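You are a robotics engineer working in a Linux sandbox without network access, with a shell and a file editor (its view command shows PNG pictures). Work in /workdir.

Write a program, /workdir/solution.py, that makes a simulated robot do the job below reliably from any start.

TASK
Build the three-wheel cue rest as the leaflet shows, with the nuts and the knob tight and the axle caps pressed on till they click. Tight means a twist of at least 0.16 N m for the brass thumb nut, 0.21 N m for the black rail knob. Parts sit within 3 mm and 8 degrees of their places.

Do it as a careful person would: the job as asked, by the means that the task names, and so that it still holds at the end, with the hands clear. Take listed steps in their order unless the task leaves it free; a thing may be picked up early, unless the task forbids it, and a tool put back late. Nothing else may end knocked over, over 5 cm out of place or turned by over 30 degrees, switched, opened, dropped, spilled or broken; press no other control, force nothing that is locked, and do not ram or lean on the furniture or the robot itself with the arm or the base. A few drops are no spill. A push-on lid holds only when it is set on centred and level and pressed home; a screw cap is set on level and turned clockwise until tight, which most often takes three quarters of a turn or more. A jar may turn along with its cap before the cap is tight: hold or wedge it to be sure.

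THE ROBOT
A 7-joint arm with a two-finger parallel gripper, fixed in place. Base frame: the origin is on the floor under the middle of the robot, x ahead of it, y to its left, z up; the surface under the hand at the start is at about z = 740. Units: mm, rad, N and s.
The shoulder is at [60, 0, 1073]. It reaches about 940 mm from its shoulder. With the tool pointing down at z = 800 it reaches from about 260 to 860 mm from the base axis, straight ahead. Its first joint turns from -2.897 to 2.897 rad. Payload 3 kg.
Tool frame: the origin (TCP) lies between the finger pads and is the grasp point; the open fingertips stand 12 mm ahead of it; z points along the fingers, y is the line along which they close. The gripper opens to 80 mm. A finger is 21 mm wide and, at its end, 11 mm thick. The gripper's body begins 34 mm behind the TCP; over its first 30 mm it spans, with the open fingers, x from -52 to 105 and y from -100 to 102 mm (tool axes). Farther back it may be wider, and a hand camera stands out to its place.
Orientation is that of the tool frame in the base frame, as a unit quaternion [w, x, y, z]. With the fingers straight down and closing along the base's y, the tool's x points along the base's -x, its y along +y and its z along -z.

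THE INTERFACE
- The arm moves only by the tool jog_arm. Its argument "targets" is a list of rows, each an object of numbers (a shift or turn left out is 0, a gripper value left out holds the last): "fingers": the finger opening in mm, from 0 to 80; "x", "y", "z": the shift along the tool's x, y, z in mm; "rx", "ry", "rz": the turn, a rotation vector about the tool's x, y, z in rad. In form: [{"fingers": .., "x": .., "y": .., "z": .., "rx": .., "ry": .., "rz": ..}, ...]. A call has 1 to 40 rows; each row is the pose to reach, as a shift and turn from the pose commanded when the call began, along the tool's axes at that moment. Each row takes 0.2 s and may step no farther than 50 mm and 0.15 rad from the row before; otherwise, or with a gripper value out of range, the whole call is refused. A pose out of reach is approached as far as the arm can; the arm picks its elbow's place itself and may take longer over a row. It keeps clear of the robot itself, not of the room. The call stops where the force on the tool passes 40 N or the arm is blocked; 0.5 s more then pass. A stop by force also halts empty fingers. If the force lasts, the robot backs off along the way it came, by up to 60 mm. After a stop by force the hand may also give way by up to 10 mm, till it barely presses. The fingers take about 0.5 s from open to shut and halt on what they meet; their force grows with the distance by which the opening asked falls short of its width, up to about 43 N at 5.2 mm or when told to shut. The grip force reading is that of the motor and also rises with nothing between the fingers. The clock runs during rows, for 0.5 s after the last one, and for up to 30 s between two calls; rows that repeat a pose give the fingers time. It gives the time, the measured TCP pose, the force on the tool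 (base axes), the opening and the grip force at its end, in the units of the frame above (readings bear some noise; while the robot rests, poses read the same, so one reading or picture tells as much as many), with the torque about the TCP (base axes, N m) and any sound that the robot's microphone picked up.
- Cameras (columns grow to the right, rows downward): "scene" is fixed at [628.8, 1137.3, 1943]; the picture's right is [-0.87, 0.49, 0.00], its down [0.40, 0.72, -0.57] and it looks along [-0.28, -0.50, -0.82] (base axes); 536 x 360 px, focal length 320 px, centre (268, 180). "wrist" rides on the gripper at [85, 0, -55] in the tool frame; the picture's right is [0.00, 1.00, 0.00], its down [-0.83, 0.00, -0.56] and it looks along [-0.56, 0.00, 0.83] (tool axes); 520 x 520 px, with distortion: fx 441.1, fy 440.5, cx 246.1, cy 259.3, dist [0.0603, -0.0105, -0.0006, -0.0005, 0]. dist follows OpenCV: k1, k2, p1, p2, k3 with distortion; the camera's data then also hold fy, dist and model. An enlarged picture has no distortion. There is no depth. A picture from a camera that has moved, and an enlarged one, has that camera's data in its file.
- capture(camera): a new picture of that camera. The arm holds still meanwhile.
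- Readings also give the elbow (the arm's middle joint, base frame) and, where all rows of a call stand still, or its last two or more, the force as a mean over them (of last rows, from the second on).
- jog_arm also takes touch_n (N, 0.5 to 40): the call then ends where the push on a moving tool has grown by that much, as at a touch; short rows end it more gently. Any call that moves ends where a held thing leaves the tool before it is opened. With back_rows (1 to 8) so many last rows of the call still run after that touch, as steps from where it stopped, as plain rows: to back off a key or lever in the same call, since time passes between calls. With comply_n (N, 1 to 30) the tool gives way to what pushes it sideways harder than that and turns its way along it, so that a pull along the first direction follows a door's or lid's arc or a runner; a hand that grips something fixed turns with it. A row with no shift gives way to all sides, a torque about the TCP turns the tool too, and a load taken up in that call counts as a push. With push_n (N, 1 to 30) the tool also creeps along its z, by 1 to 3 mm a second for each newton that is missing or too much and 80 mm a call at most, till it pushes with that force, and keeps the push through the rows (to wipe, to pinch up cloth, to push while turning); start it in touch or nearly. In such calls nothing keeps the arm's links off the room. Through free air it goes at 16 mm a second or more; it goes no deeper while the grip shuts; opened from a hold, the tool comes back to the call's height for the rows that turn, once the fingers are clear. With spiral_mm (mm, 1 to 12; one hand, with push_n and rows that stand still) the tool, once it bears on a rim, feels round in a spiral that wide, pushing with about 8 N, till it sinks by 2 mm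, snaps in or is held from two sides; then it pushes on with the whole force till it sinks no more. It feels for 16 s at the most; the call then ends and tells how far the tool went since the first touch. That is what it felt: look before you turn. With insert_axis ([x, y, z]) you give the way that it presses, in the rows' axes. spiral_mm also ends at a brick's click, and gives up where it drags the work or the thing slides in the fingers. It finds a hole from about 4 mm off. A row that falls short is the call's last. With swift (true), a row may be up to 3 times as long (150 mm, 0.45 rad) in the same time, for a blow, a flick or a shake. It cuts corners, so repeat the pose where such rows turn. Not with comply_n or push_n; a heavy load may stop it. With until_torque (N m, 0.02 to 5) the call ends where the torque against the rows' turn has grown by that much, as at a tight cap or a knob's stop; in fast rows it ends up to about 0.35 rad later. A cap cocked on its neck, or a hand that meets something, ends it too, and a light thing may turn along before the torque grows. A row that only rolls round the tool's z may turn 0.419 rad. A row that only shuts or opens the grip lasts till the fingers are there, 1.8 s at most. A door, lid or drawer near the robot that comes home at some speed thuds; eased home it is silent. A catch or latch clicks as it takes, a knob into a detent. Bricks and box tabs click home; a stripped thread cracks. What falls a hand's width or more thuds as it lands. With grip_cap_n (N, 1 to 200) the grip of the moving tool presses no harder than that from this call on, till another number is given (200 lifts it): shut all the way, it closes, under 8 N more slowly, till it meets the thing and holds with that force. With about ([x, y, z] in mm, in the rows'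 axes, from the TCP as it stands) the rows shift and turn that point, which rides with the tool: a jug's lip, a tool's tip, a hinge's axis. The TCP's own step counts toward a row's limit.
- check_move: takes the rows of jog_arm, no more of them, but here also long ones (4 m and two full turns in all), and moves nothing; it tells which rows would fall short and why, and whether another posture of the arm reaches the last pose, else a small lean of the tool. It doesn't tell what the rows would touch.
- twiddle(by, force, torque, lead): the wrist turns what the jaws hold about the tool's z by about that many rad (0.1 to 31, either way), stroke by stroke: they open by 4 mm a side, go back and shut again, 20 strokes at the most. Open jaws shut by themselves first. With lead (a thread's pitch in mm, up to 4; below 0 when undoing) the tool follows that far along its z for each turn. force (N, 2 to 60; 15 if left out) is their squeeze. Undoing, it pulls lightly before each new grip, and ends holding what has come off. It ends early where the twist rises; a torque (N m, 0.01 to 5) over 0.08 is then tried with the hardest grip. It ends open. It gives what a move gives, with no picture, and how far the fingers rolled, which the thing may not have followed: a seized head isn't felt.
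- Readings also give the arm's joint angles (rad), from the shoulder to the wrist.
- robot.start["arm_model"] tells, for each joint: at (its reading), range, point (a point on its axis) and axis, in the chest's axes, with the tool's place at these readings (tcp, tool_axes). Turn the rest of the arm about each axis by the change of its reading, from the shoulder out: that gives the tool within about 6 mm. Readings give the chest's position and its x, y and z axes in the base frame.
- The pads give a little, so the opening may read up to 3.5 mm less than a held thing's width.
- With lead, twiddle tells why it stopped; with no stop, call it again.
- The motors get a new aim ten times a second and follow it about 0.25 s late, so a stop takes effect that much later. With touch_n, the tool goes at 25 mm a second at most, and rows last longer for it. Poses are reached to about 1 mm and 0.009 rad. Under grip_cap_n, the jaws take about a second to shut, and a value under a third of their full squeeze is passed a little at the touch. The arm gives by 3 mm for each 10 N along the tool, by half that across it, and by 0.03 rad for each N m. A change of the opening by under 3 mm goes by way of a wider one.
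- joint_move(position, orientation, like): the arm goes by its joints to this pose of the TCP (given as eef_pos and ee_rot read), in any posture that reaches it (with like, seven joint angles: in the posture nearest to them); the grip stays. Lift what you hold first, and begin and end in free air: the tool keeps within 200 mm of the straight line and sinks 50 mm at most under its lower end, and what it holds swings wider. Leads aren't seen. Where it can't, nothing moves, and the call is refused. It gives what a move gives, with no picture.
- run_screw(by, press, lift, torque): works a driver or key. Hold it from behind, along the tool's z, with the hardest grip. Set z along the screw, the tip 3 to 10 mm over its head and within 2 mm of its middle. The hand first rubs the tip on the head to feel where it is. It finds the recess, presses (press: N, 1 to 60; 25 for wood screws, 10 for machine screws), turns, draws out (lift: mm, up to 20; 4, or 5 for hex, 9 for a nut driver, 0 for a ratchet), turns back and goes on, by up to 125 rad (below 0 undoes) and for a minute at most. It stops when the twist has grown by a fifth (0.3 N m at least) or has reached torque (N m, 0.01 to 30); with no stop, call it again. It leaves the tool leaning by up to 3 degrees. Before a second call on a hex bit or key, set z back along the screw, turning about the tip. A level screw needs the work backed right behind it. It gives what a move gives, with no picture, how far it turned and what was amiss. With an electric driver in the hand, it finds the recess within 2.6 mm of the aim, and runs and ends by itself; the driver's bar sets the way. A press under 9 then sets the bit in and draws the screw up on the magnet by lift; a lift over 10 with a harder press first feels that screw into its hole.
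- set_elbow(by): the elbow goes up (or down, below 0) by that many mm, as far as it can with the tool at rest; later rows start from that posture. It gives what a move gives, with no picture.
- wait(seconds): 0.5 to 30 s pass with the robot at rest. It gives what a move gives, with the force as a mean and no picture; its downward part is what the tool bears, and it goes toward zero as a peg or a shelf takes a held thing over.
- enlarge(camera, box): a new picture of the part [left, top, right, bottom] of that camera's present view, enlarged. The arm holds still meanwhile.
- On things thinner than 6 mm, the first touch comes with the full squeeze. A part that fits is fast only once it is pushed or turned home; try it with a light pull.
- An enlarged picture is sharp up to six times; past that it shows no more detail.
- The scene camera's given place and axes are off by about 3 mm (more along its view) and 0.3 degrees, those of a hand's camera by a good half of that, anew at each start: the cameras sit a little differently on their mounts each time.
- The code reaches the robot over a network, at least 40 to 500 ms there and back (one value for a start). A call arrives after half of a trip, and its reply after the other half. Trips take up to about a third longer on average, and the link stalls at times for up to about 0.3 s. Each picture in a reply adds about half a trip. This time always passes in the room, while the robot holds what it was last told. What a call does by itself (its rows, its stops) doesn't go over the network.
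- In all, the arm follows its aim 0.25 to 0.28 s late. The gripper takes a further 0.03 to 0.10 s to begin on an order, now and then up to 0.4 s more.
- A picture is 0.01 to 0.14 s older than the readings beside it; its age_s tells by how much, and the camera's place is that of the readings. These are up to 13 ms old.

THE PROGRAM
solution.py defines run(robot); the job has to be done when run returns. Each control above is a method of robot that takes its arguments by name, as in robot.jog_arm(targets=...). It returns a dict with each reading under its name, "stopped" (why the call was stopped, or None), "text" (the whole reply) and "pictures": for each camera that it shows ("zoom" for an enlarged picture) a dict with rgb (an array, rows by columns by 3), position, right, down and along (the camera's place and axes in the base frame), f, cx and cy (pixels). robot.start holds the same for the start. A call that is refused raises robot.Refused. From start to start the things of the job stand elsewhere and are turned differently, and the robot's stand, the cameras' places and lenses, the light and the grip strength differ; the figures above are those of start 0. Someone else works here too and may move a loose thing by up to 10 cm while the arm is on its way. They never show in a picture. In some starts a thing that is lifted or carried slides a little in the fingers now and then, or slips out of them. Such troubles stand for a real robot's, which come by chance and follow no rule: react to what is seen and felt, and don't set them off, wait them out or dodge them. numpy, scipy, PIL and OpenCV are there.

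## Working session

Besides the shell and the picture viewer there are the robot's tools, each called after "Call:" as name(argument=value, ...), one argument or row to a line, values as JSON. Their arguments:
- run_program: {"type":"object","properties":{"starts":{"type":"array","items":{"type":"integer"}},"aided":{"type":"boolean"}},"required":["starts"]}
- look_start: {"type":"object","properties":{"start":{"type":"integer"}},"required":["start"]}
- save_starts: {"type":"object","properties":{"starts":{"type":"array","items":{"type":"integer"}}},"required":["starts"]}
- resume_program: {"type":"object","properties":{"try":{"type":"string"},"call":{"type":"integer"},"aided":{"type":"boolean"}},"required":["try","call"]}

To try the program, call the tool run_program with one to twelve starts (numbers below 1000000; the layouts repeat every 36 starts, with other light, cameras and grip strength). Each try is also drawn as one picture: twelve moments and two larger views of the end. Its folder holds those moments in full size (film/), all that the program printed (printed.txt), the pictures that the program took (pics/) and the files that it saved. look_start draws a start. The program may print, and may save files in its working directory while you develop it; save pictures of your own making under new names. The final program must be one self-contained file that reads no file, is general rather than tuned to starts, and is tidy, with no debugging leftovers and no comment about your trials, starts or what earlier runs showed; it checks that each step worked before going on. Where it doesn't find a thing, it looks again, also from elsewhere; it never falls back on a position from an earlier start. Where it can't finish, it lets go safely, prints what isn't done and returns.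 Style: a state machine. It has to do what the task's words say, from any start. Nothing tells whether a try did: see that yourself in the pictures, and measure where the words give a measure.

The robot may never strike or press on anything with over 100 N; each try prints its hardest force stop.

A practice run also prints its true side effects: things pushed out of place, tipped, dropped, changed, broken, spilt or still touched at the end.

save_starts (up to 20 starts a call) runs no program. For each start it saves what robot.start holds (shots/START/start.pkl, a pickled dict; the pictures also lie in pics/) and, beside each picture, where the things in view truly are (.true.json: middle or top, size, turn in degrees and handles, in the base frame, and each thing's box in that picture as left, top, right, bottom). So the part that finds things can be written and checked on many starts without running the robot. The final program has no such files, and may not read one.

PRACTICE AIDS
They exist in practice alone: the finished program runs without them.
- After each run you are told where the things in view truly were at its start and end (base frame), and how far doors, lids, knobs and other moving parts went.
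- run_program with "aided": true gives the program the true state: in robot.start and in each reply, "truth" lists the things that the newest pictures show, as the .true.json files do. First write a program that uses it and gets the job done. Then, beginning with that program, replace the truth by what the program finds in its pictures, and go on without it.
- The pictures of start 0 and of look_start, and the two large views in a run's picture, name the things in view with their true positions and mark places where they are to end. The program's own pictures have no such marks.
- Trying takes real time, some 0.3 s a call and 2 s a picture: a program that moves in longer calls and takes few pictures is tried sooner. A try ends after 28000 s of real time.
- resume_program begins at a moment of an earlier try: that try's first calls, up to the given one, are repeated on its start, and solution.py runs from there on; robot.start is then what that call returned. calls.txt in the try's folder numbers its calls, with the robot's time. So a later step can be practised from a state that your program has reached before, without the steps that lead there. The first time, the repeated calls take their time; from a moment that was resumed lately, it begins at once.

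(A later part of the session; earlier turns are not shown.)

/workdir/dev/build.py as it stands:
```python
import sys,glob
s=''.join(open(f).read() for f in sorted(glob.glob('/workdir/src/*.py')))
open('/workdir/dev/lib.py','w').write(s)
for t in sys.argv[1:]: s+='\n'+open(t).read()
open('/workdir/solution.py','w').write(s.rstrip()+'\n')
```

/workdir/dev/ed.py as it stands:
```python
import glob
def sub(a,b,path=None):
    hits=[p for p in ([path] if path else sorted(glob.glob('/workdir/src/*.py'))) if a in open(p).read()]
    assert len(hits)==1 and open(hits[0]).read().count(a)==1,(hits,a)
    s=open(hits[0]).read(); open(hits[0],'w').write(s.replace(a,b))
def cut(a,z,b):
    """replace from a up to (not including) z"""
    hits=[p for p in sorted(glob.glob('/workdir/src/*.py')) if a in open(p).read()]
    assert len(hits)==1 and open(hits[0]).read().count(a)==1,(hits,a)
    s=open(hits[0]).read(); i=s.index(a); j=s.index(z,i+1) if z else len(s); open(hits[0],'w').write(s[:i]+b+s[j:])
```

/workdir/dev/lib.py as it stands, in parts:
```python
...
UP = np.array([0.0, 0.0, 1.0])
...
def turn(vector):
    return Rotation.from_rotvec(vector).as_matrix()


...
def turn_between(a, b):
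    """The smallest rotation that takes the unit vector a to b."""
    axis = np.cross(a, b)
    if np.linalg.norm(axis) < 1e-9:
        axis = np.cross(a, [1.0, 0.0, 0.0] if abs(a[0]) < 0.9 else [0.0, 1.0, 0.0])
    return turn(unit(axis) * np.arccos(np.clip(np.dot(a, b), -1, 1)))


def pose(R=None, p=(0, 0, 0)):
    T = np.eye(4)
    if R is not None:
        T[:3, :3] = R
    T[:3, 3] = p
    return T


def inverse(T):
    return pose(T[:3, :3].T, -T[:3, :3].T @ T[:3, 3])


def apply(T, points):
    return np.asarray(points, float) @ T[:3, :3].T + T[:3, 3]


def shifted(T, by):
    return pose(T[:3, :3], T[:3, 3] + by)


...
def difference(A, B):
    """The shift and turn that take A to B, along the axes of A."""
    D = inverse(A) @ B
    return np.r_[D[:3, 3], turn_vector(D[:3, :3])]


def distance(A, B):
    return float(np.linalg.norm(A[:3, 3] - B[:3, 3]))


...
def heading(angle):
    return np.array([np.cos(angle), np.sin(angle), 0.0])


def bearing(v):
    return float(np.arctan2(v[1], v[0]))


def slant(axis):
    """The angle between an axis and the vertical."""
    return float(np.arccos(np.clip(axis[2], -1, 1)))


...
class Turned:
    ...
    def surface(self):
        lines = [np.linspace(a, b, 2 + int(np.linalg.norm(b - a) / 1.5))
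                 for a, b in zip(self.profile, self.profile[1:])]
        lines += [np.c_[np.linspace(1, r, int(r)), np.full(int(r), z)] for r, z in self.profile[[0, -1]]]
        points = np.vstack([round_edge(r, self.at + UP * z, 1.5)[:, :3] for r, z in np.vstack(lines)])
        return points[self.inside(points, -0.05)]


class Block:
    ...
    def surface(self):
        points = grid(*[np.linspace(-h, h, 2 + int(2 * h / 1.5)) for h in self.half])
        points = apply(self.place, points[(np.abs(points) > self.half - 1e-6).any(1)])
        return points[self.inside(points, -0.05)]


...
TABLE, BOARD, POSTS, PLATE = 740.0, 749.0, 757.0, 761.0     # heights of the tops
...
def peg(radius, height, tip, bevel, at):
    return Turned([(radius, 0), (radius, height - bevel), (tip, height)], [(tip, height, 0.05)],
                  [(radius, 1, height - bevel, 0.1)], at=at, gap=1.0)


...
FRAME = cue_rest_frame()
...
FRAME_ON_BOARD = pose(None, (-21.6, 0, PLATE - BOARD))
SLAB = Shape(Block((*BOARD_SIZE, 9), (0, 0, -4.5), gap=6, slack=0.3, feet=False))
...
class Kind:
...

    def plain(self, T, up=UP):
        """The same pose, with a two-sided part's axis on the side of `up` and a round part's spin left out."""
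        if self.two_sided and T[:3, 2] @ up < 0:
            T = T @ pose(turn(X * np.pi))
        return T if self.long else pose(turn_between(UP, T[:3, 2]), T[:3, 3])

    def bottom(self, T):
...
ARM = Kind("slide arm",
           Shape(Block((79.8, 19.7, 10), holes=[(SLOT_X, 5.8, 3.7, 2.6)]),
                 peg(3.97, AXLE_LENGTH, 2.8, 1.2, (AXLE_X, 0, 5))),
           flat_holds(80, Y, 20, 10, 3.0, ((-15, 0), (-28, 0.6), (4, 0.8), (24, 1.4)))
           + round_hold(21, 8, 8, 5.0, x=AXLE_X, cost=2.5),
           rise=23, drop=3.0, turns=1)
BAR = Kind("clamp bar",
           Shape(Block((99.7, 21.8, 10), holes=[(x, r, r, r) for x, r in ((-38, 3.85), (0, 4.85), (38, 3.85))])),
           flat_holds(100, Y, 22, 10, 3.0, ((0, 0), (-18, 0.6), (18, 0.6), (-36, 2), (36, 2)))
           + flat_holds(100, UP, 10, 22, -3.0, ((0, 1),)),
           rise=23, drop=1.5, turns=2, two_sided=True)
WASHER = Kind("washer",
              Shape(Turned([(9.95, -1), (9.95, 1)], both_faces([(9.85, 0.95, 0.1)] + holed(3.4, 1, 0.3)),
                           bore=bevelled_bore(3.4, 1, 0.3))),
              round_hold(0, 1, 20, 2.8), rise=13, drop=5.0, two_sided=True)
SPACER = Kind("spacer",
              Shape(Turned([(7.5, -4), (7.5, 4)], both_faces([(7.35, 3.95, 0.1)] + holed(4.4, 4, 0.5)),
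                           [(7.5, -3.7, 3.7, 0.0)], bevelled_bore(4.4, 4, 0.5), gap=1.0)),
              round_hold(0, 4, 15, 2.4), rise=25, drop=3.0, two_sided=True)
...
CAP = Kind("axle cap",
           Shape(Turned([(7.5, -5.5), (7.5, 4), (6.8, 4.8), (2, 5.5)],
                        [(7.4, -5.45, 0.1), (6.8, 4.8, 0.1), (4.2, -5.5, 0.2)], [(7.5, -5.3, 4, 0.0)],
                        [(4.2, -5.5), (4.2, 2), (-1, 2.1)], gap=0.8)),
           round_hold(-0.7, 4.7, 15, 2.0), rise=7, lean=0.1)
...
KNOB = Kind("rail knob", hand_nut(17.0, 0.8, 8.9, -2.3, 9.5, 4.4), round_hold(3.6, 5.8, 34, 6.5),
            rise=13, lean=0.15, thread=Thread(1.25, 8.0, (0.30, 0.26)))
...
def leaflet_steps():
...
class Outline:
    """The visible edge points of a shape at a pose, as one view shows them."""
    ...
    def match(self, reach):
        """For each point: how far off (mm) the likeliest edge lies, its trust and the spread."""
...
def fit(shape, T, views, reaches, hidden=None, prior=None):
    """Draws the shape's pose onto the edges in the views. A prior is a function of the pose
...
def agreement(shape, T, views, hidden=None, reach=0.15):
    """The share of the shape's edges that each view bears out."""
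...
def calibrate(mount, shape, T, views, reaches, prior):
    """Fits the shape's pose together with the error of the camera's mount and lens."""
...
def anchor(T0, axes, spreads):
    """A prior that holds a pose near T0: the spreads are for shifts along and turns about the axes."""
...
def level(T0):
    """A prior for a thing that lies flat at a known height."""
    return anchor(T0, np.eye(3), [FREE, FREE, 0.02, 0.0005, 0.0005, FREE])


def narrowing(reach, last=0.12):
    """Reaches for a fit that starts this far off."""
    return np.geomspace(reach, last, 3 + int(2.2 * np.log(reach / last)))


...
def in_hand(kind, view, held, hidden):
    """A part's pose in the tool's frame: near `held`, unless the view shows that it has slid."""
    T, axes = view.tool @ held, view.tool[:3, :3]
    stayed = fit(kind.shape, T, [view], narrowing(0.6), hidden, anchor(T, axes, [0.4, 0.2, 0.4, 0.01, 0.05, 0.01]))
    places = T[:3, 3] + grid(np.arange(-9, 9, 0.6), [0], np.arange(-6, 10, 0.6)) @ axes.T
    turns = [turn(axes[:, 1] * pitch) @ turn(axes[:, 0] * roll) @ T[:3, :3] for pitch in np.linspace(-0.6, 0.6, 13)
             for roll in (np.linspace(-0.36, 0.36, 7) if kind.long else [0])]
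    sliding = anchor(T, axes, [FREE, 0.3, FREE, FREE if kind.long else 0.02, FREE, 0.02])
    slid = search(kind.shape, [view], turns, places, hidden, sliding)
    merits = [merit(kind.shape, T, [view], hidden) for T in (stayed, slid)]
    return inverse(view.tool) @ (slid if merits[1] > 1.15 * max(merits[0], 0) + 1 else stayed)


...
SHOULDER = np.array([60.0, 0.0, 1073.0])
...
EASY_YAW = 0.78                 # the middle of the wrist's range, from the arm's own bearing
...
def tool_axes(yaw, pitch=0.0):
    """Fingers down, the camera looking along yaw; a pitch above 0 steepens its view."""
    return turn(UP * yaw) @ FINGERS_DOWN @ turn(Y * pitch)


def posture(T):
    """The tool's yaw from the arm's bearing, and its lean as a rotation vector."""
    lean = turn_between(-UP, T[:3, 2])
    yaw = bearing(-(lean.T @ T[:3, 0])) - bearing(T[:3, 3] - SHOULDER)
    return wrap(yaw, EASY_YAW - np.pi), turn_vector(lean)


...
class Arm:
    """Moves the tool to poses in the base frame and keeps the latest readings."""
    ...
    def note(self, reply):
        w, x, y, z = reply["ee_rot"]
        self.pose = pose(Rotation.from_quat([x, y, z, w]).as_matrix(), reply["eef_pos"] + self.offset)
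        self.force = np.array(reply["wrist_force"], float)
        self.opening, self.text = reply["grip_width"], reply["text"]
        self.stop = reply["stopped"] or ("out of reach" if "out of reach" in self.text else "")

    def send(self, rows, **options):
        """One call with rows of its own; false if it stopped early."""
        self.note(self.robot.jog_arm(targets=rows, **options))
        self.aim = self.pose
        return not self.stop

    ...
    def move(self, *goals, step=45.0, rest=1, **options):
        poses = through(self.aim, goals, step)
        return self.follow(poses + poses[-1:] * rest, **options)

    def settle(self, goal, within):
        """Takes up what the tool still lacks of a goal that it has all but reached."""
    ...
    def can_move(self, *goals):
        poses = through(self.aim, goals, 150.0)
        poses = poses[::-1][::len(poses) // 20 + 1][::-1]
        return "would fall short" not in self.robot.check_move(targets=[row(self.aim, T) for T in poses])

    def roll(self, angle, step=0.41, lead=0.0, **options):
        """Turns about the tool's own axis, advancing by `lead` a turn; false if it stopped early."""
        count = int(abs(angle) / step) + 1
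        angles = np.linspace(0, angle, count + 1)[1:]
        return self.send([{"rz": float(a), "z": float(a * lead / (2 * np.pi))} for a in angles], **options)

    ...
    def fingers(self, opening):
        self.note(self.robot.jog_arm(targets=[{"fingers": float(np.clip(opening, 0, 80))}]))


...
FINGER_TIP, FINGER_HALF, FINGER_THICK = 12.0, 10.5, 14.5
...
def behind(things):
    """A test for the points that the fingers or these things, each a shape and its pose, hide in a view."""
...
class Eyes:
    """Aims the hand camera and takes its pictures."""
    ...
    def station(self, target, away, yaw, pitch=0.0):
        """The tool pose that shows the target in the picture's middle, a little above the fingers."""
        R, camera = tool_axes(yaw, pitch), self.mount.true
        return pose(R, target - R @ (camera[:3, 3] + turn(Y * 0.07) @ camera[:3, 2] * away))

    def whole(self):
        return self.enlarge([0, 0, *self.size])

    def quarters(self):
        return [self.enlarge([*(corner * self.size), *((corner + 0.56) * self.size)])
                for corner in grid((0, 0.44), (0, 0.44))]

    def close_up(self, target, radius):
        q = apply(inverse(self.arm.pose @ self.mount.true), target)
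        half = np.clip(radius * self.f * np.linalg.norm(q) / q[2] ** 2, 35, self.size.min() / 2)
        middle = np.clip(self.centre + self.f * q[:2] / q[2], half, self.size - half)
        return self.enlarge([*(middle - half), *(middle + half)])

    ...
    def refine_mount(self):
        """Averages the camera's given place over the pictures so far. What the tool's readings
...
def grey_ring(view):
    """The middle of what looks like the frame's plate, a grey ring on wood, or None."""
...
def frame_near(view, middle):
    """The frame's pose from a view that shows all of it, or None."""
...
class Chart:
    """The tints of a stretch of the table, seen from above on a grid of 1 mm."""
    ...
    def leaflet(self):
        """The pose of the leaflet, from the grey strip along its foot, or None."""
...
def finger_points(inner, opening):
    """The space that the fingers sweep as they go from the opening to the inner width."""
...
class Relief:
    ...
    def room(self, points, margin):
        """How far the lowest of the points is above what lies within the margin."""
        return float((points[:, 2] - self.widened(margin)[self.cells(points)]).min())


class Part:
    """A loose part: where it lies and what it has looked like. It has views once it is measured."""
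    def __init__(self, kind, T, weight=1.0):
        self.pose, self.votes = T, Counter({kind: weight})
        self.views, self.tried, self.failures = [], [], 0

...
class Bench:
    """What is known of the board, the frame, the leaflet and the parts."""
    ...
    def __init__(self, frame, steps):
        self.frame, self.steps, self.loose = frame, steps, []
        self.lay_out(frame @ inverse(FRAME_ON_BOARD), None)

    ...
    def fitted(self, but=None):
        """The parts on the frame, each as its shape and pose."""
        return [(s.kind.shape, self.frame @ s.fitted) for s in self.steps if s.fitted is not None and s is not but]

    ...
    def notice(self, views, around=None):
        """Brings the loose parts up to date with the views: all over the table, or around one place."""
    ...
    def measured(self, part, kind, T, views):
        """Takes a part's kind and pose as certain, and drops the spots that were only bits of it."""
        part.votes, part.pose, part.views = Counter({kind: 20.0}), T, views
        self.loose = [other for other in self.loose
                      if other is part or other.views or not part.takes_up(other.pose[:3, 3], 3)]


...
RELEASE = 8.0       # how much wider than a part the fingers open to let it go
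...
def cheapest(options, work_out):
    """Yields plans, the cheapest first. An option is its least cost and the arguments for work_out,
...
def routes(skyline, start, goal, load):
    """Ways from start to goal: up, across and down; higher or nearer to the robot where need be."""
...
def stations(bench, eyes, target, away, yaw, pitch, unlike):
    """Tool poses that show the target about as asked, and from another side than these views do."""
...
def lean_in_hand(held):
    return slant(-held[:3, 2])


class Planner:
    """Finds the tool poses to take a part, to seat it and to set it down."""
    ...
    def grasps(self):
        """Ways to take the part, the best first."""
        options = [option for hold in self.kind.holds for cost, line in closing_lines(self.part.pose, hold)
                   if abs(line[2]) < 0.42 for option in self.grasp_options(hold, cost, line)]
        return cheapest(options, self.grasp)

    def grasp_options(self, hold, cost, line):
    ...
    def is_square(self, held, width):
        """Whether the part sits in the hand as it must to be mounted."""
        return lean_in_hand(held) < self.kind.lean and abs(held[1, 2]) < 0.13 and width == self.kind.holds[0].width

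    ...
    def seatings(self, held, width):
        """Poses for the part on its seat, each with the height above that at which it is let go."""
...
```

```bash
cd /workdir && python3 - <<'EOF'
import sys; sys.path.insert(0,'dev')
from ed import *
sub('''        """Ways to take the part, the best first."""''','''        """Ways to take the part, the best first, and one for each lean and yaw of the tool."""''')
sub('''        return cheapest(options, self.grasp)
''','''        given = []
        for grasp in cheapest(options, self.grasp):
            if all(np.abs(grasp.tool[:3, :3] - R).max() > 0.1 for R in given):
                given.append(grasp.tool[:3, :3])
                yield grasp
''')
EOF
cat > src/80_builder.py <<'EOF'
# ---------------------------------------------------------------- the job

SEEK_BEARINGS = (-0.8, -0.27, 0.27, 0.8, 1.25)
LOOK_ALIKES = {WASHER: (SPACER, CAP), SPACER: (WASHER, CAP), CAP: (WASHER, SPACER), KNOB: (CAP,), BAR: (KNOB,)}
STROKE_START, STROKE = 3.2, 4.9
SEEN = 0.22         # the least share of a part's edges that must be found
PATIENCE = 12       # the hitches that one step may have


class Hitch(Exception):
    """Something didn't go as it should."""


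def expect(condition, trouble):
    if not condition:
        raise Hitch(trouble)


class Builder:
    """The job as a state machine: each state is a method that returns the next, or None at the end."""

    def __init__(self, robot):
        self.robot, self.arm = robot, Arm(robot)
        self.eyes = Eyes(robot, self.arm)
        self.steps, self.bench = leaflet_steps(), None
        self.step, self.part = self.steps[0], None
        self.held, self.width = None, 0.0       # the carried part's pose in the tool's frame, and its width
        self.seating = None                     # its pose on the seat, and how far above that it is let go
        self.lost_at, self.searches = None, 0

    def work(self):
        state = self.find_frame
        while state:
            try:
                state = state()
            except (Hitch, self.robot.Refused) as hitch:
                print(f"{self.step.kind.name}: {hitch}")
                self.step.hitches += 1
                state = self.recover if self.step.hitches < PATIENCE else self.give_up

    # ---- moving and looking

    def load(self):
        points = [finger_points(0, 80)]
        if self.held is not None:
            points.append(apply(self.held, self.step.kind.shape.surface[::7]))
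        return np.vstack(points)

    def way_to(self, goal, *then):
        """A way over everything to the goal, from which the arm can go on to the further poses, or None."""
        ways = islice(routes(self.bench.skyline, self.arm.aim, goal, self.load()), 3)
        return next((way for way in ways if self.arm.can_move(*way, *then)), None)

    def travel(self, *way):
        expect(self.arm.move(*way, rest=2), "the arm was stopped on its way")

    def go(self, goal, *then):
        way = self.way_to(goal, *then)
        if way:
            self.travel(*way)
        return bool(way)

    def rise(self):
        """Straight up, till the hand and what it holds are above everything."""
        short = 6 - self.bench.skyline.room(apply(self.arm.aim, self.load()), 0)
        if short > 0:
            self.travel(shifted(self.arm.aim, UP * short))

    def let_go(self):
        self.held = None
        self.arm.fingers(self.width + RELEASE)
        self.rise()
        self.arm.fingers(80)

    def visit(self, target, away, yaw, pitch=0.0, unlike=()):
        """Brings the camera to where it shows the target."""
        found = stations(self.bench, self.eyes, target, away, yaw, pitch, unlike)
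        expect(any(self.go(T) for T in islice(found, 10)), "there is no place to look from")

    def hidden(self, but=None, frame=True):
        """A test for what the fingers, the carried part and the things on the frame hide."""
        things = self.bench.fitted(but) + [(FRAME, self.bench.frame)] * frame
        if self.held is not None:
            things.append((self.step.kind.shape, self.arm.pose @ self.held))
        return behind(things)

    def holds_on(self):
        return self.width - 4 < self.arm.opening < self.width + 3

    def look_in_hand(self):
        kind, hidden = self.step.kind, behind([])
        view = self.eyes.close_up(apply(self.arm.pose, self.held[:3, 3]), kind.shape.radius + 10)
        self.held = in_hand(kind, view, self.held, hidden)
        seen = agreement(kind.shape, view.tool @ self.held, [view], hidden)[0]
        expect(self.holds_on() and seen > SEEN, "the part isn't in the hand as it should be")

    def look_at_seat(self):
        """Measures the frame, which has some play, and the arm under the seat anew. Gives the close view."""
        bench, step, kind = self.bench, self.step, self.step.kind
        middle = bench.seat(step)[:3, 3] + UP * kind.rise / 2
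        views = [self.eyes.whole(), self.eyes.close_up(middle, kind.shape.radius + 20)]
        bench.frame = fit(FRAME, bench.frame, views, narrowing(2.0, 0.15), self.hidden(frame=False), level(bench.frame))
        if step.base:
            T = bench.frame @ step.base.fitted
            T = fit(ARM.shape, T, views, narrowing(1.5, 0.15), self.hidden(but=step.base), level(T))
            step.base.fitted = inverse(bench.frame) @ T
        return views[1]

    def look_on_peg(self, views):
        """Measures the step's part on its peg. Gives its shift from the seat, or None if it isn't seen."""
        step, seat, hidden = self.step, self.bench.seat(self.step), self.hidden(but=self.step)
        T = on_peg(step.kind, views, seat, hidden)
        if agreement(step.kind.shape, T, views, hidden).mean() < SEEN:
            return None
        step.fitted = inverse(self.bench.frame) @ T
        return difference(seat, T)

    # ---- states: finding things

    def find_frame(self):
        arm, eyes = self.arm, self.eyes
        here = bearing(arm.pose[:3, 3] - SHOULDER)
        for angle in sorted(SEEK_BEARINGS, key=lambda angle: abs(angle - here)):
            target = SHOULDER * [1, 1, 0] + heading(angle) * (590 + 40 * (self.step.hitches % 3)) + UP * PLATE
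            arm.move(eyes.station(target, 500, angle, 0.12), rest=2)
            middle = grey_ring(eyes.whole())
            if middle is not None:
                arm.move(eyes.station(middle, 370, bearing(middle - SHOULDER), 0.2), rest=2)
                frame = frame_near(eyes.close_up(middle, 160), middle)
                if frame is not None:
                    self.bench = Bench(frame, self.steps)
                    return self.survey
        raise Hitch("the frame isn't to be seen")

    def overview(self, yaw):
        views = []
        for y in (-300, 0, 300):
            self.visit(apply(self.bench.board, [15, y, 0]), 470, yaw, 0.25)
            views += self.eyes.quarters()
        return views

    def survey(self):
        """Calibrates the camera on the frame, and charts the board, the leaflet and the parts."""
        bench, eyes = self.bench, self.eyes
        wide, near, middle = self.overview(0.0), [], apply(bench.frame, [10, 0, 0])
        for yaw in (2.9, 1.2, -1.3):
            self.visit(middle, 290, yaw, 0.1, near)
            near.append(eyes.close_up(middle, 130))
        eyes.refine_mount()
        bench.frame = calibrate(eyes.mount, FRAME, bench.frame, near + wide,
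                                np.repeat(narrowing(4, 0.2), 2), level(bench.frame))
        expect(agreement(FRAME, bench.frame, near, reach=0.25).min() > SEEN, "the frame doesn't look as it should")
        board = bench.frame @ inverse(FRAME_ON_BOARD)
        board = fit(SLAB, board, wide, narrowing(3, 0.3), prior=level(board))
        bench.lay_out(board, Chart(wide, board, [], (140, -400), (300, 400)).leaflet())
        bench.notice(wide)
        bench.charted = True
        return self.choose

    def choose(self):
        """Takes up the leaflet's next step, and the likeliest part for it."""
        self.step = next((step for step in self.steps if not step.done), self.step)
        kind = self.step.kind
        if self.step.done:
            return self.finish
        if self.step.fitted is not None:
            return self.check
        parts = [part for part in self.bench.loose if part.failures < 3
                 and (part.votes[kind] or not part.known and part.kind in LOOK_ALIKES.get(kind, ()))]
        if not parts or self.lost_at is not None:
            return self.search
        self.part = min(parts, key=lambda part: part.failures - 1.5 * min(part.votes[kind], 0.8)
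                        + (part.kind is not kind) + distance(part.pose, self.arm.pose) / 2000)
        return self.inspect

    def search(self):
        """Looks again: round the place where a part went missing, or else all over the table."""
        if self.lost_at is not None:
            place, self.lost_at = np.r_[self.lost_at[:2], BOARD], None
            for yaw in (0.0, 2.0):
                self.visit(place, 300, yaw, 0.25)
                self.bench.notice([self.eyes.whole()], place)
        else:
            self.searches += 1
            self.step.hitches += 1
            expect(self.step.hitches < PATIENCE, "the part isn't to be found")
            self.bench.notice(self.overview((0.0, 1.2, 2.8, -1.2)[self.searches % 4]))
            for part in self.bench.loose:
                part.failures = min(part.failures, 2)
        return self.choose

    def inspect(self):
        """Measures the chosen part from two sides."""
        bench, part, views = self.bench, self.part, []
        part.views = []
        for yaw in np.array([-0.5, 1.1]) + 0.9 * part.failures:
            self.visit(part.pose[:3, 3], 180, yaw, 0.0, views)
            bench.notice([self.eyes.whole()], part.pose[:3, 3])
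            if part not in bench.loose:
                return self.choose
            size = max(part.kind.shape.radius, self.step.kind.shape.radius)
            views.append(self.eyes.close_up(part.pose[:3, 3], size + 16))
        hidden, wanted = self.hidden(), {step.kind for step in self.steps if step.fitted is None}
        kinds = wanted & {self.step.kind, part.kind, *LOOK_ALIKES.get(part.kind, ())}
        found = {kind: locate(kind, views, part.pose, hidden) for kind in kinds}
        kind = max(found, key=lambda kind: agreement(kind.shape, found[kind], views, hidden).mean())
        if agreement(kind.shape, found[kind], views, hidden).mean() < 0.27:
            part.failures += 1
            return self.choose
        bench.measured(part, kind, found[kind], views)
        return self.pick if kind is self.step.kind else self.choose

    # ---- states: handling a part

    def pick(self):
        arm, part, kind = self.arm, self.part, self.step.kind
        for grasp in islice(Planner(self.bench, self.step, part).grasps(), 12):
            if way := self.way_to(shifted(grasp.tool, -50 * grasp.approach), grasp.tool):
                break
        else:
            part.failures += 1
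            raise Hitch("the fingers can't get at the part")
        arm.fingers(grasp.opening)
        self.travel(*way)
        view, hidden = self.eyes.close_up(part.pose[:3, 3], kind.shape.radius + 8), self.hidden()
        T = fit(kind.shape, part.pose, [view], narrowing(0.6), hidden, anchor(part.pose, np.eye(3), [0.4] * 3 + [0.03] * 3))
        expect(agreement(kind.shape, T, [view], hidden)[0] > 0.7 * SEEN, "the part isn't where it was")
        part.tried.append(grasp.tool[:3, :3])
        if arm.move(grasp.tool, step=5, touch_n=5):
            arm.settle(grasp.tool, 0.8)
        expect(distance(arm.pose, grasp.tool) < 2.5, "the fingers met something")
        held = inverse(arm.pose) @ part.pose
        arm.fingers(0)
        self.width = grasp.width
        expect(self.holds_on(), "the fingers missed the part")
        held[1, 3] += grasp.held[1, 3] - held[1, 3]
        expect(arm.move(shifted(arm.aim, -12 * grasp.approach), step=4, rest=0, touch_n=12), "the part doesn't come up")
        self.held = kind.plain(held, -UP) if kind.long else pose(turn_between(UP, kind.plain(held, -UP)[:3, 2]), held[:3, 3])
        self.bench.loose.remove(part)
        self.travel(shifted(arm.aim, -25 * grasp.approach))
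        self.look_in_hand()
        return self.carry

    def carry(self):
        """Takes the part to above its peg, if it can be mounted as it is held."""
        planner = Planner(self.bench, self.step, None)
        if planner.is_square(self.held, self.width):
            for seat, gap in islice(planner.seatings(self.held, self.width), 8):
                S = seat @ inverse(self.held)
                if self.go(shifted(S, UP * (self.step.kind.rise + 14)), S):
                    self.seating = inverse(self.bench.seat(self.step)) @ seat, gap
                    return self.insert
        return self.lay_down

    def lay_down(self):
        """Sets the part down, as upright as may be, where it is easy to take."""
        arm, part = self.arm, self.part
        layings = Planner(self.bench, self.step, None).layings(self.held, self.width, arm.pose[:3, 3])
        expect(any(self.go(shifted(L, UP * 20), L) for L in islice(layings, 10)), "there is no place to set it down")
        arm.move(shifted(arm.aim, UP * -30), step=3, touch_n=3)
        part.pose, part.views, part.tried = arm.pose @ self.held, [], []
        self.bench.loose.append(part)
        self.let_go()
        self.step.hitches += 1
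        return self.inspect

    def height(self):
        """How far the carried part is above its seat."""
        return (self.arm.pose @ self.held - self.bench.seat(self.step))[2, 3]

    def over_seat(self, height):
        return shifted(self.bench.seat(self.step) @ self.seating[0] @ inverse(self.held), UP * height)

    def insert(self):
        """Lowers the part over its peg, till it stands on its seat, its thread or its catch."""
        arm, kind, gap = self.arm, self.step.kind, self.seating[1]
        for attempt in range(3):
            self.look_at_seat()
            self.travel(self.over_seat(kind.rise + 4))
            self.look_in_hand()
            if lean_in_hand(self.held) > kind.lean + 0.05:
                return self.lay_down
            self.travel(self.over_seat(kind.rise + 2.5))
            arm.settle(self.over_seat(kind.rise + 2.5), 0.45)
            arm.move(shifted(arm.aim, UP * (gap - kind.rise - 3.5)), step=2.5, touch_n=4)
            if attempt and self.height() > kind.rise - 2 and kind is not CAP:
                arm.send([{"z": 0}] * 5, push_n=5, spiral_mm=3)
            if kind is CAP:
                self.step.fast = self.press(attempt)
            elif not kind.thread and gap + 1.5 < self.height() < kind.rise - 2:
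                arm.move(self.over_seat(gap - 1), step=2.5, touch_n=8)
            expect(self.holds_on(), "the part has left the hand")
            if self.step.fast if kind is CAP else self.height() < kind.rise - 2:
                self.step.fitted = inverse(self.bench.frame) @ arm.pose @ self.held
                if kind.thread:
                    self.held = None
                    return self.screw
                self.let_go()
                return self.check
            self.travel(shifted(arm.aim, UP * (kind.rise + 14 - self.height())))
        raise Hitch("the part doesn't go onto its peg")

    def press(self, attempt):
        """Presses a cap home; true once it has clicked."""
        for options in ({"push_n": 6}, {"push_n": 11}, {"push_n": 10, "spiral_mm": 2.5})[:2 + (attempt > 0)]:
            self.arm.send([{"z": 0}] * 8, **options)
            if self.arm.heard("snap", "click"):
                return True
        return False

    def wind_back(self, yaw):
        """Opens, and turns the upright hand round the nut or knob to this yaw."""
        arm, step = self.arm, self.step
        arm.fingers(self.width + RELEASE)
        if slant(-arm.aim[:3, 2]) > 0.03:
            self.travel(self.round_nut(posture(arm.aim)[0]))
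        arm.roll(posture(arm.aim)[0] - yaw)

    def round_nut(self, yaw):
        hold, middle = self.step.kind.holds[0], self.bench.seat(self.step)[:3, 3]
        middle[2] = apply(self.bench.frame @ self.step.fitted, hold.middle)[2] + FINGER_TIP - hold.depth
        return pose(tool_axes(yaw + bearing(middle - SHOULDER)), middle)

    def grip_nut(self):
        arm = self.arm
        expect(arm.move(self.round_nut(posture(arm.aim)[0]), step=4, touch_n=8), "the fingers met something")
        arm.fingers(0)
        expect(self.holds_on(), "the fingers missed the part")

    def screw(self):
        """Runs a nut or knob down its stud, stroke by stroke, till it bears on its seat."""
        arm, step, thread = self.arm, self.step, self.step.kind.thread
        bears = False
        for stroke in range(20):
            self.wind_back(STROKE_START)
            if bears or stroke % 3 == 0:
                off = self.look_on_peg([self.look_at_seat()])
                expect(off is not None, "it isn't on its stud")
                if bears and off[2] < 0.8:
                    return self.tighten
            self.grip_nut()
            height = (self.bench.frame @ step.fitted - self.bench.seat(step))[2, 3]
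            if height > thread.run - 1.2:
                arm.send([{"z": 0}] * 4, push_n=5)
            yaw = posture(arm.pose)[0]
            arm.roll(STROKE, lead=thread.pitch, until_torque=0.08)
            bears = "torque" in arm.stop
            sunk = thread.pitch * (yaw - posture(arm.pose)[0]) / (2 * np.pi)
            step.fitted = shifted(step.fitted, -UP * min(sunk, height))
        raise Hitch("it doesn't run down its stud")

    def tighten(self):
        """Twists it tight, then proves from a fresh grip that it stands more than the twist asked for."""
        twist, proof = self.step.kind.thread.torques
        for _ in range(3):
            for torque, angle in ((twist, 1.2), (proof, 0.3)):
                self.wind_back(1.6)
                self.grip_nut()
                self.arm.roll(angle, step=0.05, until_torque=torque)
            if "torque" in self.arm.stop:
                self.step.fast = True
                self.let_go()
                return self.check
        raise Hitch("it doesn't get tight")

    def check(self):
        """Looks whether the step's part sits in its place, and sees to it if it doesn't."""
        bench, step, kind, views = self.bench, self.step, self.step.kind, []
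        for more in (0.0, 1.5, -1.5):
            self.visit(bench.seat(step)[:3, 3], 160, np.clip(posture(self.arm.aim)[0], -0.5, 2.0) + more, 0.0, views)
            views.append(self.look_at_seat())
            off = self.look_on_peg(views)
            if off is not None and np.linalg.norm(off[:3]) < 1.6 and np.linalg.norm(off[3:]) < 0.08 and step.fast:
                step.done = True
                return self.choose
        expect(step.hitches < PATIENCE, "it doesn't sit in its place")
        step.hitches += 1
        if off is None:
            step.fitted, self.lost_at = None, bench.seat(step)[:3, 3]
            return self.search
        if kind.thread:
            self.width = kind.holds[0].width
            self.arm.fingers(self.width + RELEASE)
            expect(self.go(shifted(self.round_nut(EASY_YAW), UP * 25)), "it is out of reach")
            self.grip_nut()
            return self.screw
        self.part = Part(kind, bench.frame @ step.fitted)
        bench.loose.append(self.part)
        bench.measured(self.part, kind, self.part.pose, views)
        step.fitted = None
        return self.pick

    # ---- states: ending and mending

    def recover(self):
        """Gets the hand free and empty after a hitch."""
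        arm = self.arm
        if self.bench is None or not self.bench.charted:
            return self.find_frame
        arm.wait()
        if self.held is not None and self.holds_on():
            self.rise()
            return self.lay_down
        dropped = self.held is not None
        self.width = min(arm.opening, 80 - RELEASE)
        self.let_go()
        if dropped:
            self.lost_at = arm.pose[:3, 3]
            if np.linalg.norm((self.lost_at - self.bench.seat(self.step)[:3, 3])[:2]) < 45:
                return self.check
        return self.choose

    def give_up(self):
        """Lets go safely and tells what isn't done."""
        left = Counter(step.kind.name for step in self.steps if not step.done)
        print("Not done:", ", ".join(f"{count} x {name}" for name, count in left.items()))
        try:
            if self.held is not None and self.holds_on():
                self.lay_down()
            elif self.bench:
                self.width = min(self.arm.opening, 80 - RELEASE)
                self.let_go()
        except (Hitch, self.robot.Refused) as hitch:
            print("The hand isn't clear:", hitch)

    def finish(self):
        """Takes the hand well away from the finished cue rest."""
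        self.visit(self.bench.frame[:3, 3], 330, 0.0)
        print("The cue rest is built.")


def run(robot):
    Builder(robot).work()
EOF
python3 - <<'EOF'
import sys; sys.path.insert(0,'dev')
from ed import *
sub('''    def send(self, rows''','''    def heard(self, *sounds):
        return any(sound in line for line in self.text.splitlines() if line.startswith("heard") for sound in sounds)

    def send(self, rows''')
sub("self.views, self.tried, self.failures = [], [], 0","self.views, self.tried, self.failures, self.known = [], [], 0, False")
sub("part.votes, part.pose, part.views = Counter({kind: 20.0}), T, views","part.votes, part.pose, part.views, part.known = Counter({kind: 20.0}), T, views, True")
sub("self.frame, self.steps, self.loose = frame, steps, []","self.frame, self.steps, self.loose, self.charted = frame, steps, [], False")
sub('''        held[1, 3] += grasp.held[1, 3] - held[1, 3]
''','''        held[1, 3] = grasp.held[1, 3]
''')
sub("self.held = kind.plain(held, -UP) if kind.long else pose(turn_between(UP, kind.plain(held, -UP)[:3, 2]), held[:3, 3])","self.held = kind.upright(held, -UP)")
sub('''    def plain(self, T, up=UP):
        """The same pose, with a two-sided part's axis on the side of `up` and a round part's spin left out."""
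        if self.two_sided and T[:3, 2] @ up < 0:
            T = T @ pose(turn(X * np.pi))
        return T if self.long else pose(turn_between(UP, T[:3, 2]), T[:3, 3])
''','''    def upright(self, T, up=UP):
        """The same pose, with a two-sided part's axis on the side of `up`."""
        return T @ pose(turn(X * np.pi)) if self.two_sided and T[:3, 2] @ up < 0 else T
''')
for f in glob.glob('src/*.py')+['dev/t_plan.py','dev/t_plan2.py']:
    s=open(f).read(); open(f,'w').write(s.replace('.plain(','.upright('))
EOF
cat > dev/log_tail.py <<'EOF'
# ---- development logging
import time, pickle, traceback, sys
np.set_printoptions(precision=2, suppress=True, linewidth=200)
LOG = open('log.txt', 'w'); T0 = time.time(); CUR = {'clock': 0, 'truth': {}, 'n': 0, 'calls': 0}
def log(*a): print(f"{time.time()-T0:5.0f} {CUR['clock']:5.0f} #{CUR['calls']}", *a, file=LOG, flush=True)
_print = print
def print(*a, **k):
    if 'file' not in k: log('PRINT', *a)
    _print(*a, **k)
STD = ('clock', 'eef_pos', 'ee_rot', 'joint', 'elbow', 'chest', 'wrist_force', 'moment', 'grip', 'mean', 'truth')
class Spy:
    def __init__(s, r): s.r = r; s.start = r.start; s.Refused = r.Refused
    def note(s, o, k):
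        CUR['clock'] = o['clock']
        x = [l[:110].split(';')[0] for l in o['text'].split('\n') if l and not l.startswith(STD)]
        if x: log('      ', {a: b for a, b in k.items() if a != 'targets'}, x, o['wrist_force'], o['grip_width'])
        return o
    def jog_arm(s, **k): CUR['calls'] += 1; return s.note(s.r.jog_arm(**k), k)
    def wait(s, **k): CUR['calls'] += 1; return s.note(s.r.wait(**k), k)
    def check_move(s, **k):
        CUR['calls'] += 1; o = s.r.check_move(**k)
        if 'would fall short' in o: log('       check_move', o['would fall short'][:120])
        return o
    def enlarge(s, **k):
        CUR['calls'] += 1; o = s.r.enlarge(**k); CUR['truth'] = o.get('truth') or []; return o
def true_near(kind, p):
    ts = [t for t in CUR['truth'] if t['name'].endswith(kind.name.split()[-1])]
    if not ts: return 'no truth'
    t = min(ts, key=lambda t: np.linalg.norm(t['centre'] - p))
    return f"truth d {np.array(t['centre']) - p} tilt {t.get('tilt')}"
def box_mid(kind, T):
    if kind is ARM: return apply(T, [0, 0, 12.5])
    return T[:3, 3]
def overlay(name, shape, T, views, hidden):
    ims = []
    for v in views[-3:]:
        im = np.clip(v.rgb[..., ::-1] * 1.35, 0, 255).astype(np.uint8).copy()
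        o = Outline(v, shape, T, hidden); off, tr, sp = o.match(.15)
        for (u, w), t in zip(o.pixels, tr): cv2.circle(im, (int(u*16+.5), int(w*16+.5)), 20, (0, 255, 0) if t > .3 else (0, 0, 255), -1, cv2.LINE_AA, 4)
        ims.append(cv2.resize(im, (520, 520)))
    cv2.imwrite(f"d{CUR['calls']:04d}_{name.replace(' ', '')}.jpg", np.hstack(ims), [1, 80])
REC = []
def vmeta(v): return dict(call=v.call, given=v.given, focal=v.focal, centre=v.centre, opening=v.opening)
_enlarge = Eyes.enlarge
def enlarge(self, box):
    v = _enlarge(self, box); v.call = CUR['calls']; v.truth = CUR['truth']; return v
Eyes.enlarge = enlarge
def record(what, kind, views, **k):
    b = CUR['b']; m = b.eyes.mount
    with open('rec.pkl', 'ab') as f:
        pickle.dump(dict(what=what, kind=kind.name if kind else None, views=[vmeta(v) for v in views], mount=(m.given, m.error, m.scale),
                         frame=b.bench.frame, board=b.bench.board, fitted=[s.fitted for s in b.steps], step=b.steps.index(b.step),
                         tool=b.arm.pose, held=b.held, truth=CUR['truth'], **k), f)
_locate = locate
def locate(kind, views, near, hidden):
    T = _locate(kind, views, near, hidden); ag = agreement(kind.shape, T, views, hidden)
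    log('    locate', kind.name, T[:3, 3], 'tilt %.0f' % np.degrees(slant(T[:3, 2])), 'ag', ag, 'spot', (near - T)[:2, 3], true_near(kind, box_mid(kind, T)) if ag.mean() > .2 else '')
    record('locate', kind, views, near=near, out=T)
    if kind is CUR['b'].step.kind: overlay('loc_' + kind.name, kind.shape, T, views, hidden)
    return T
_in_hand = in_hand
def in_hand(kind, view, held, hidden):
    H = _in_hand(kind, view, held, hidden); T = view.tool @ H
    log('    in_hand', H[:3, 3], 'moved', (H - held)[:3, 3], 'axis', H[:2, 2], 'ag', agreement(kind.shape, T, [view], hidden), 'w', view.opening, true_near(kind, box_mid(kind, T)))
    record('in_hand', kind, [view], near=held, out=H); overlay('hand_' + kind.name, kind.shape, T, [view], hidden)
    return H
_on_peg = on_peg
def on_peg(kind, views, seat, hidden):
    T = _on_peg(kind, views, seat, hidden)
    log('    on_peg', difference(seat, T), 'ag', agreement(kind.shape, T, views, hidden), true_near(kind, box_mid(kind, T)))
    record('on_peg', kind, views, near=seat, out=T); overlay('peg_' + kind.name, kind.shape, T, views, hidden)
    return T
_las = Builder.look_at_seat
def look_at_seat(self):
    F = self.bench.frame; S = self.bench.seat(self.step); v = _las(self)
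    log('    frame', difference(F, self.bench.frame)[[0, 1, 5]] * [1, 1, 100], 'seat', (self.bench.seat(self.step) - S)[:2, 3], 'ag', agreement(FRAME, self.bench.frame, [v], self.hidden(frame=False)),
        *(('base', difference(self.step.base.seat, self.step.base.fitted)[[0, 1, 5]] * [1, 1, 100]) if self.step.base else ()))
    record('seat', self.step.kind, [v], near=F)
    return v
Builder.look_at_seat = look_at_seat
_height = Builder.height
def height(self):
    h = _height(self)
    if CUR.get('h') != CUR['calls']: log('    height %.2f' % h, 'xy', (self.arm.pose @ self.held - self.bench.seat(self.step))[:2, 3], 'F', self.arm.force)
    CUR['h'] = CUR['calls']; return h
Builder.height = height
_grasps = Planner.grasps
def grasps(self):
    for g in _grasps(self):
        log('    grasp w', g.width, g.opening, 'yaw %.2f lean %.2f' % (posture(g.tool)[0], slant(-g.tool[:3, 2])), 'held', g.held[:3, 3], g.held[:2, 2], 'r %.0f' % np.hypot(*(g.tool[:2, 3] - SHOULDER[:2])))
        yield g
Planner.grasps = grasps
def traced(name):
    f = getattr(Builder, name)
    def g(self):
        log(name.upper(), self.steps.index(self.step), self.step.kind.name, 'hitches', self.step.hitches)
        if name == 'choose' and self.bench:
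            with open('state.pkl', 'ab') as fh:
                m = self.eyes.mount
                pickle.dump(dict(call=CUR['calls'], mount=(m.given, m.error, m.scale), offset=self.arm.offset, frame=self.bench.frame, board=self.bench.board, leaflet=CUR.get('leaflet'),
                                 steps=[(s.fitted, s.fast, s.done) for s in self.steps], loose=[(p.kind.name, p.pose) for p in self.bench.loose]), fh)
            if CUR.get('stop') and CUR['stop'](self): return None
        r = f(self)
        if name in ('survey', 'search'):
            log('   ', dict(Counter(p.kind.name for p in self.bench.loose)), self.eyes.mount.error[:3, 3], self.eyes.mount.scale, self.arm.offset)
        return r
    setattr(Builder, name, g)
for n in 'find_frame survey choose search inspect pick drag carry lay_down insert screw tighten check recover give_up finish'.split():
    if hasattr(Builder, n): traced(n)
_lay = Bench.lay_out
def lay_out(self, board, leaflet): CUR['leaflet'] = leaflet; _lay(self, board, leaflet)
Bench.lay_out = lay_out
def run(robot):
    b = CUR['b'] = Builder(Spy(robot))
    try:
        CUR.get('main', Builder.work)(b)
    except Exception:
        log(traceback.format_exc()); raise
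    log('END', sum(s.done for s in b.steps), 'hitches', [s.hitches for s in b.steps], 'cpu %.0f' % time.process_time())
EOF
python3 dev/build.py dev/log_tail.py && cd tmp && python3 -c "
import sys; sys.path.insert(0,'..'); import solution" && python3 -m pyflakes ../dev/lib.py 2>&1 | head
```

```text
python3.13: No module named pyflakes
```

Call:
run_program(
  starts=[18,1,10],
  aided=true,
)

```text
start 18: the program ran to its end; ended at 1029 s after 980 calls; force stops 1, the hardest at 40 N; side effects: none; picture: runs/016_start18/film.png
truly, at the start (base frame, mm): blue slide arm middle [472.0, 430.0, 766.0], turned 88.0 degrees; white nylon spacer middle [440.0, -212.0, 744.0], turned -25.0 degrees; blue slide arm middle [447.0, 533.0, 766.0], turned -14.0 degrees; white nylon spacer middle [492.0, -83.0, 753.0], turned -99.0 degrees; orange rest wheel middle [666.0, 80.0, 754.0], turned -180.0 degrees; blue slide arm middle [704.0, 443.0, 763.0], turned 21.0 degrees; white nylon spacer middle [460.0, 64.0, 753.0], turned -112.0 degrees; orange rest wheel middle [567.0, -197.0, 745.0], turned -46.0 degrees; rail clamp bar middle [649.0, 355.0, 754.0], turned -47.0 degrees; brass thumb nut middle [507.0, -234.0, 748.0], turned 5.0 degrees; brass thumb nut middle [619.0, -91.0, 756.0], turned -95.0 degrees; black axle cap middle [689.0, -83.0, 745.0], turned 177.0 degrees; black axle cap middle [589.0, -155.0, 754.0], turned -123.0 degrees; black rail knob middle [668.0, -4.0, 758.0], turned 28.0 degrees; cue rest frame middle [526.0, 190.0, 773.0], turned -90.0 degrees; cue rest board middle [533.0, 190.0, 750.0], turned -90.0 degrees
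truly, at the end (base frame, mm): blue slide arm middle [452.0, 191.0, 778.0], turned 180.0 degrees; wide steel washer middle [553.0, 259.0, 772.0], turned -105.0 degrees; blue slide arm middle [542.0, 241.0, 778.0], turned 59.0 degrees; blue slide arm middle [542.0, 138.0, 778.0], turned -61.0 degrees; rail clamp bar middle [649.0, 355.0, 754.0], turned -47.0 degrees; brass thumb nut middle [553.0, 259.0, 780.0], turned -94.0 degrees
spacer: there is no place to look from
spacer: there is no place to look from
spacer: there is no place to look from
spacer: there is no place to look from
spacer: there is no place to look from
spacer: there is no place to look from
spacer: there is no place to look from
spacer: there is no place to look from
spacer: there is no place to look from
spacer: there is no place to look from
Not done: 3 x spacer, 3 x wheel, 3 x axle cap, 1 x clamp bar, 1 x rail knob

start 1: the program ran to its end; ended at 866 s after 846 calls; force stops 0; side effects: none; picture: runs/016_start1/film.png
truly, at the start (base frame, mm): blue slide arm middle [71.0, 499.0, 766.0], turned -60.0 degrees; wide steel washer middle [102.0, 527.0, 758.0], turned -45.0 degrees; orange rest wheel middle [539.0, 327.0, 754.0], turned -91.0 degrees; blue slide arm middle [2.0, 712.0, 764.0], turned -80.0 degrees; wide steel washer middle [145.0, 569.0, 758.0], turned -45.0 degrees; white nylon spacer middle [383.0, 181.0, 753.0], turned 73.0 degrees; orange rest wheel middle [539.0, 186.0, 745.0], turned -146.0 degrees; blue slide arm middle [136.0, 764.0, 766.0], turned -140.0 degrees; wide steel washer middle [187.0, 612.0, 758.0], turned -45.0 degrees; white nylon spacer middle [516.0, 422.0, 753.0], turned 30.0 degrees; orange rest wheel middle [507.0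, 134.0, 745.0], turned -67.0 degrees; rail clamp bar middle [216.0, 705.0, 754.0], turned 150.0 degrees; brass thumb nut middle [409.0, 304.0, 756.0], turned -89.0 degrees; black axle cap middle [440.0, 417.0, 754.0], turned -135.0 degrees; brass thumb nut middle [305.0, 288.0, 756.0], turned -73.0 degrees; black axle cap middle [629.0, 196.0, 745.0], turned -121.0 degrees
truly, at the end (base frame, mm): blue slide arm middle [224.0, 422.0, 778.0], turned -134.0 degrees; wide steel washer middle [243.0, 540.0, 772.0], turned -62.0 degrees; orange rest wheel middle [540.0, 328.0, 754.0], turned -91.0 degrees; blue slide arm middle [320.0, 448.0, 778.0], turned -15.0 degrees; orange rest wheel middle [539.0, 186.0, 745.0], turned -146.0 degrees; blue slide arm middle [249.0, 520.0, 778.0], turned 105.0 degrees; orange rest wheel middle [507.0, 134.0, 745.0], turned -67.0 degrees; rail clamp bar middle [216.0, 706.0, 754.0], turned 150.0 degrees; brass thumb nut middle [243.0, 540.0, 780.0], turned -58.0 degrees; brass thumb nut middle [342.0, 443.0, 780.0], turned 125.0 degrees; black rail knob middle [647.0, 417.0, 749.0], turned 44.0 degrees; cue rest leaflet middle [421.0, 730.0, 873.0], turned -45.0 degrees
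spacer: there is no place to look from
spacer: there is no place to look from
spacer: there is no place to look from
spacer: there is no place to look from
Not done: 3 x spacer, 3 x wheel, 3 x axle cap, 1 x clamp bar, 1 x rail knob

start 10: the program ran to its end; ended at 368 s after 559 calls; force stops 0; side effects: none; picture: runs/016_start10/film.png
truly, at the start (base frame, mm): blue slide arm middle [53.0, 643.0, 757.0], turned -155.0 degrees; white nylon spacer middle [651.0, 261.0, 753.0], turned 10.0 degrees; orange rest wheel middle [510.0, 359.0, 754.0], turned -46.0 degrees; blue slide arm middle [295.0, 655.0, 766.0], turned 145.0 degrees; white nylon spacer middle [562.0, 427.0, 744.0], turned 36.0 degrees; orange rest wheel middle [540.0, 46.0, 745.0], turned 167.0 degrees; blue slide arm middle [191.0, 714.0, 766.0], turned -49.0 degrees; white nylon spacer middle [363.0, 209.0, 753.0], turned 29.0 degrees; orange rest wheel middle [435.0, 134.0, 754.0], turned -49.0 degrees; rail clamp bar middle [139.0, 575.0, 754.0], turned -40.0 degrees; brass thumb nut middle [501.0, 115.0, 756.0], turned -20.0 degrees; black axle cap middle [665.0, 214.0, 745.0], turned 44.0 degrees; brass thumb nut middle [430.0, 540.0, 748.0], turned -47.0 degrees; black axle cap middle [583.0, 294.0, 754.0], turned 150.0 degrees; brass thumb nut middle [428.0, 286.0, 756.0], turned -28.0 degrees; black axle cap middle [603.0, 88.0, 745.0], turned 146.0 degrees
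truly, at the end (base frame, mm): blue slide arm middle [318.0, 446.0, 778.0], turned 105.0 degrees; blue slide arm middle [292.0, 349.0, 778.0], turned -135.0 degrees; blue slide arm middle [390.0, 374.0, 778.0], turned -15.0 degrees; white nylon spacer middle [363.0, 209.0, 753.0], turned 29.0 degrees; orange rest wheel middle [435.0, 134.0, 754.0], turned -49.0 degrees; rail clamp bar middle [139.0, 575.0, 754.0], turned -40.0 degrees; brass thumb nut middle [428.0, 286.0, 756.0], turned -28.0 degrees; black rail knob middle [517.0, 216.0, 758.0], turned -19.0 degrees; cue rest frame middle [343.0, 400.0, 773.0], turned -45.0 degrees; cue rest board middle [349.0, 405.0, 750.0], turned -45.0 degrees; cue rest leaflet middle [553.0, 623.0, 873.0], turned -45.0 degrees
slide arm: the arm was stopped on its way
slide arm: the arm was stopped on its way
washer: there is no place to look from
washer: there is no place to look from
washer: there is no place to look from
washer: there is no place to look from
washer: there is no place to look from
washer: there is no place to look from
washer: there is no place to look from
washer: there is no place to look from
washer: there is no place to look from
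washer: there is no place to look from
washer: there is no place to look from
washer: there is no place to look from
Not done: 3 x washer, 3 x thumb nut, 3 x spacer, 3 x wheel, 3 x axle cap, 1 x clamp bar, 1 x rail knob
```

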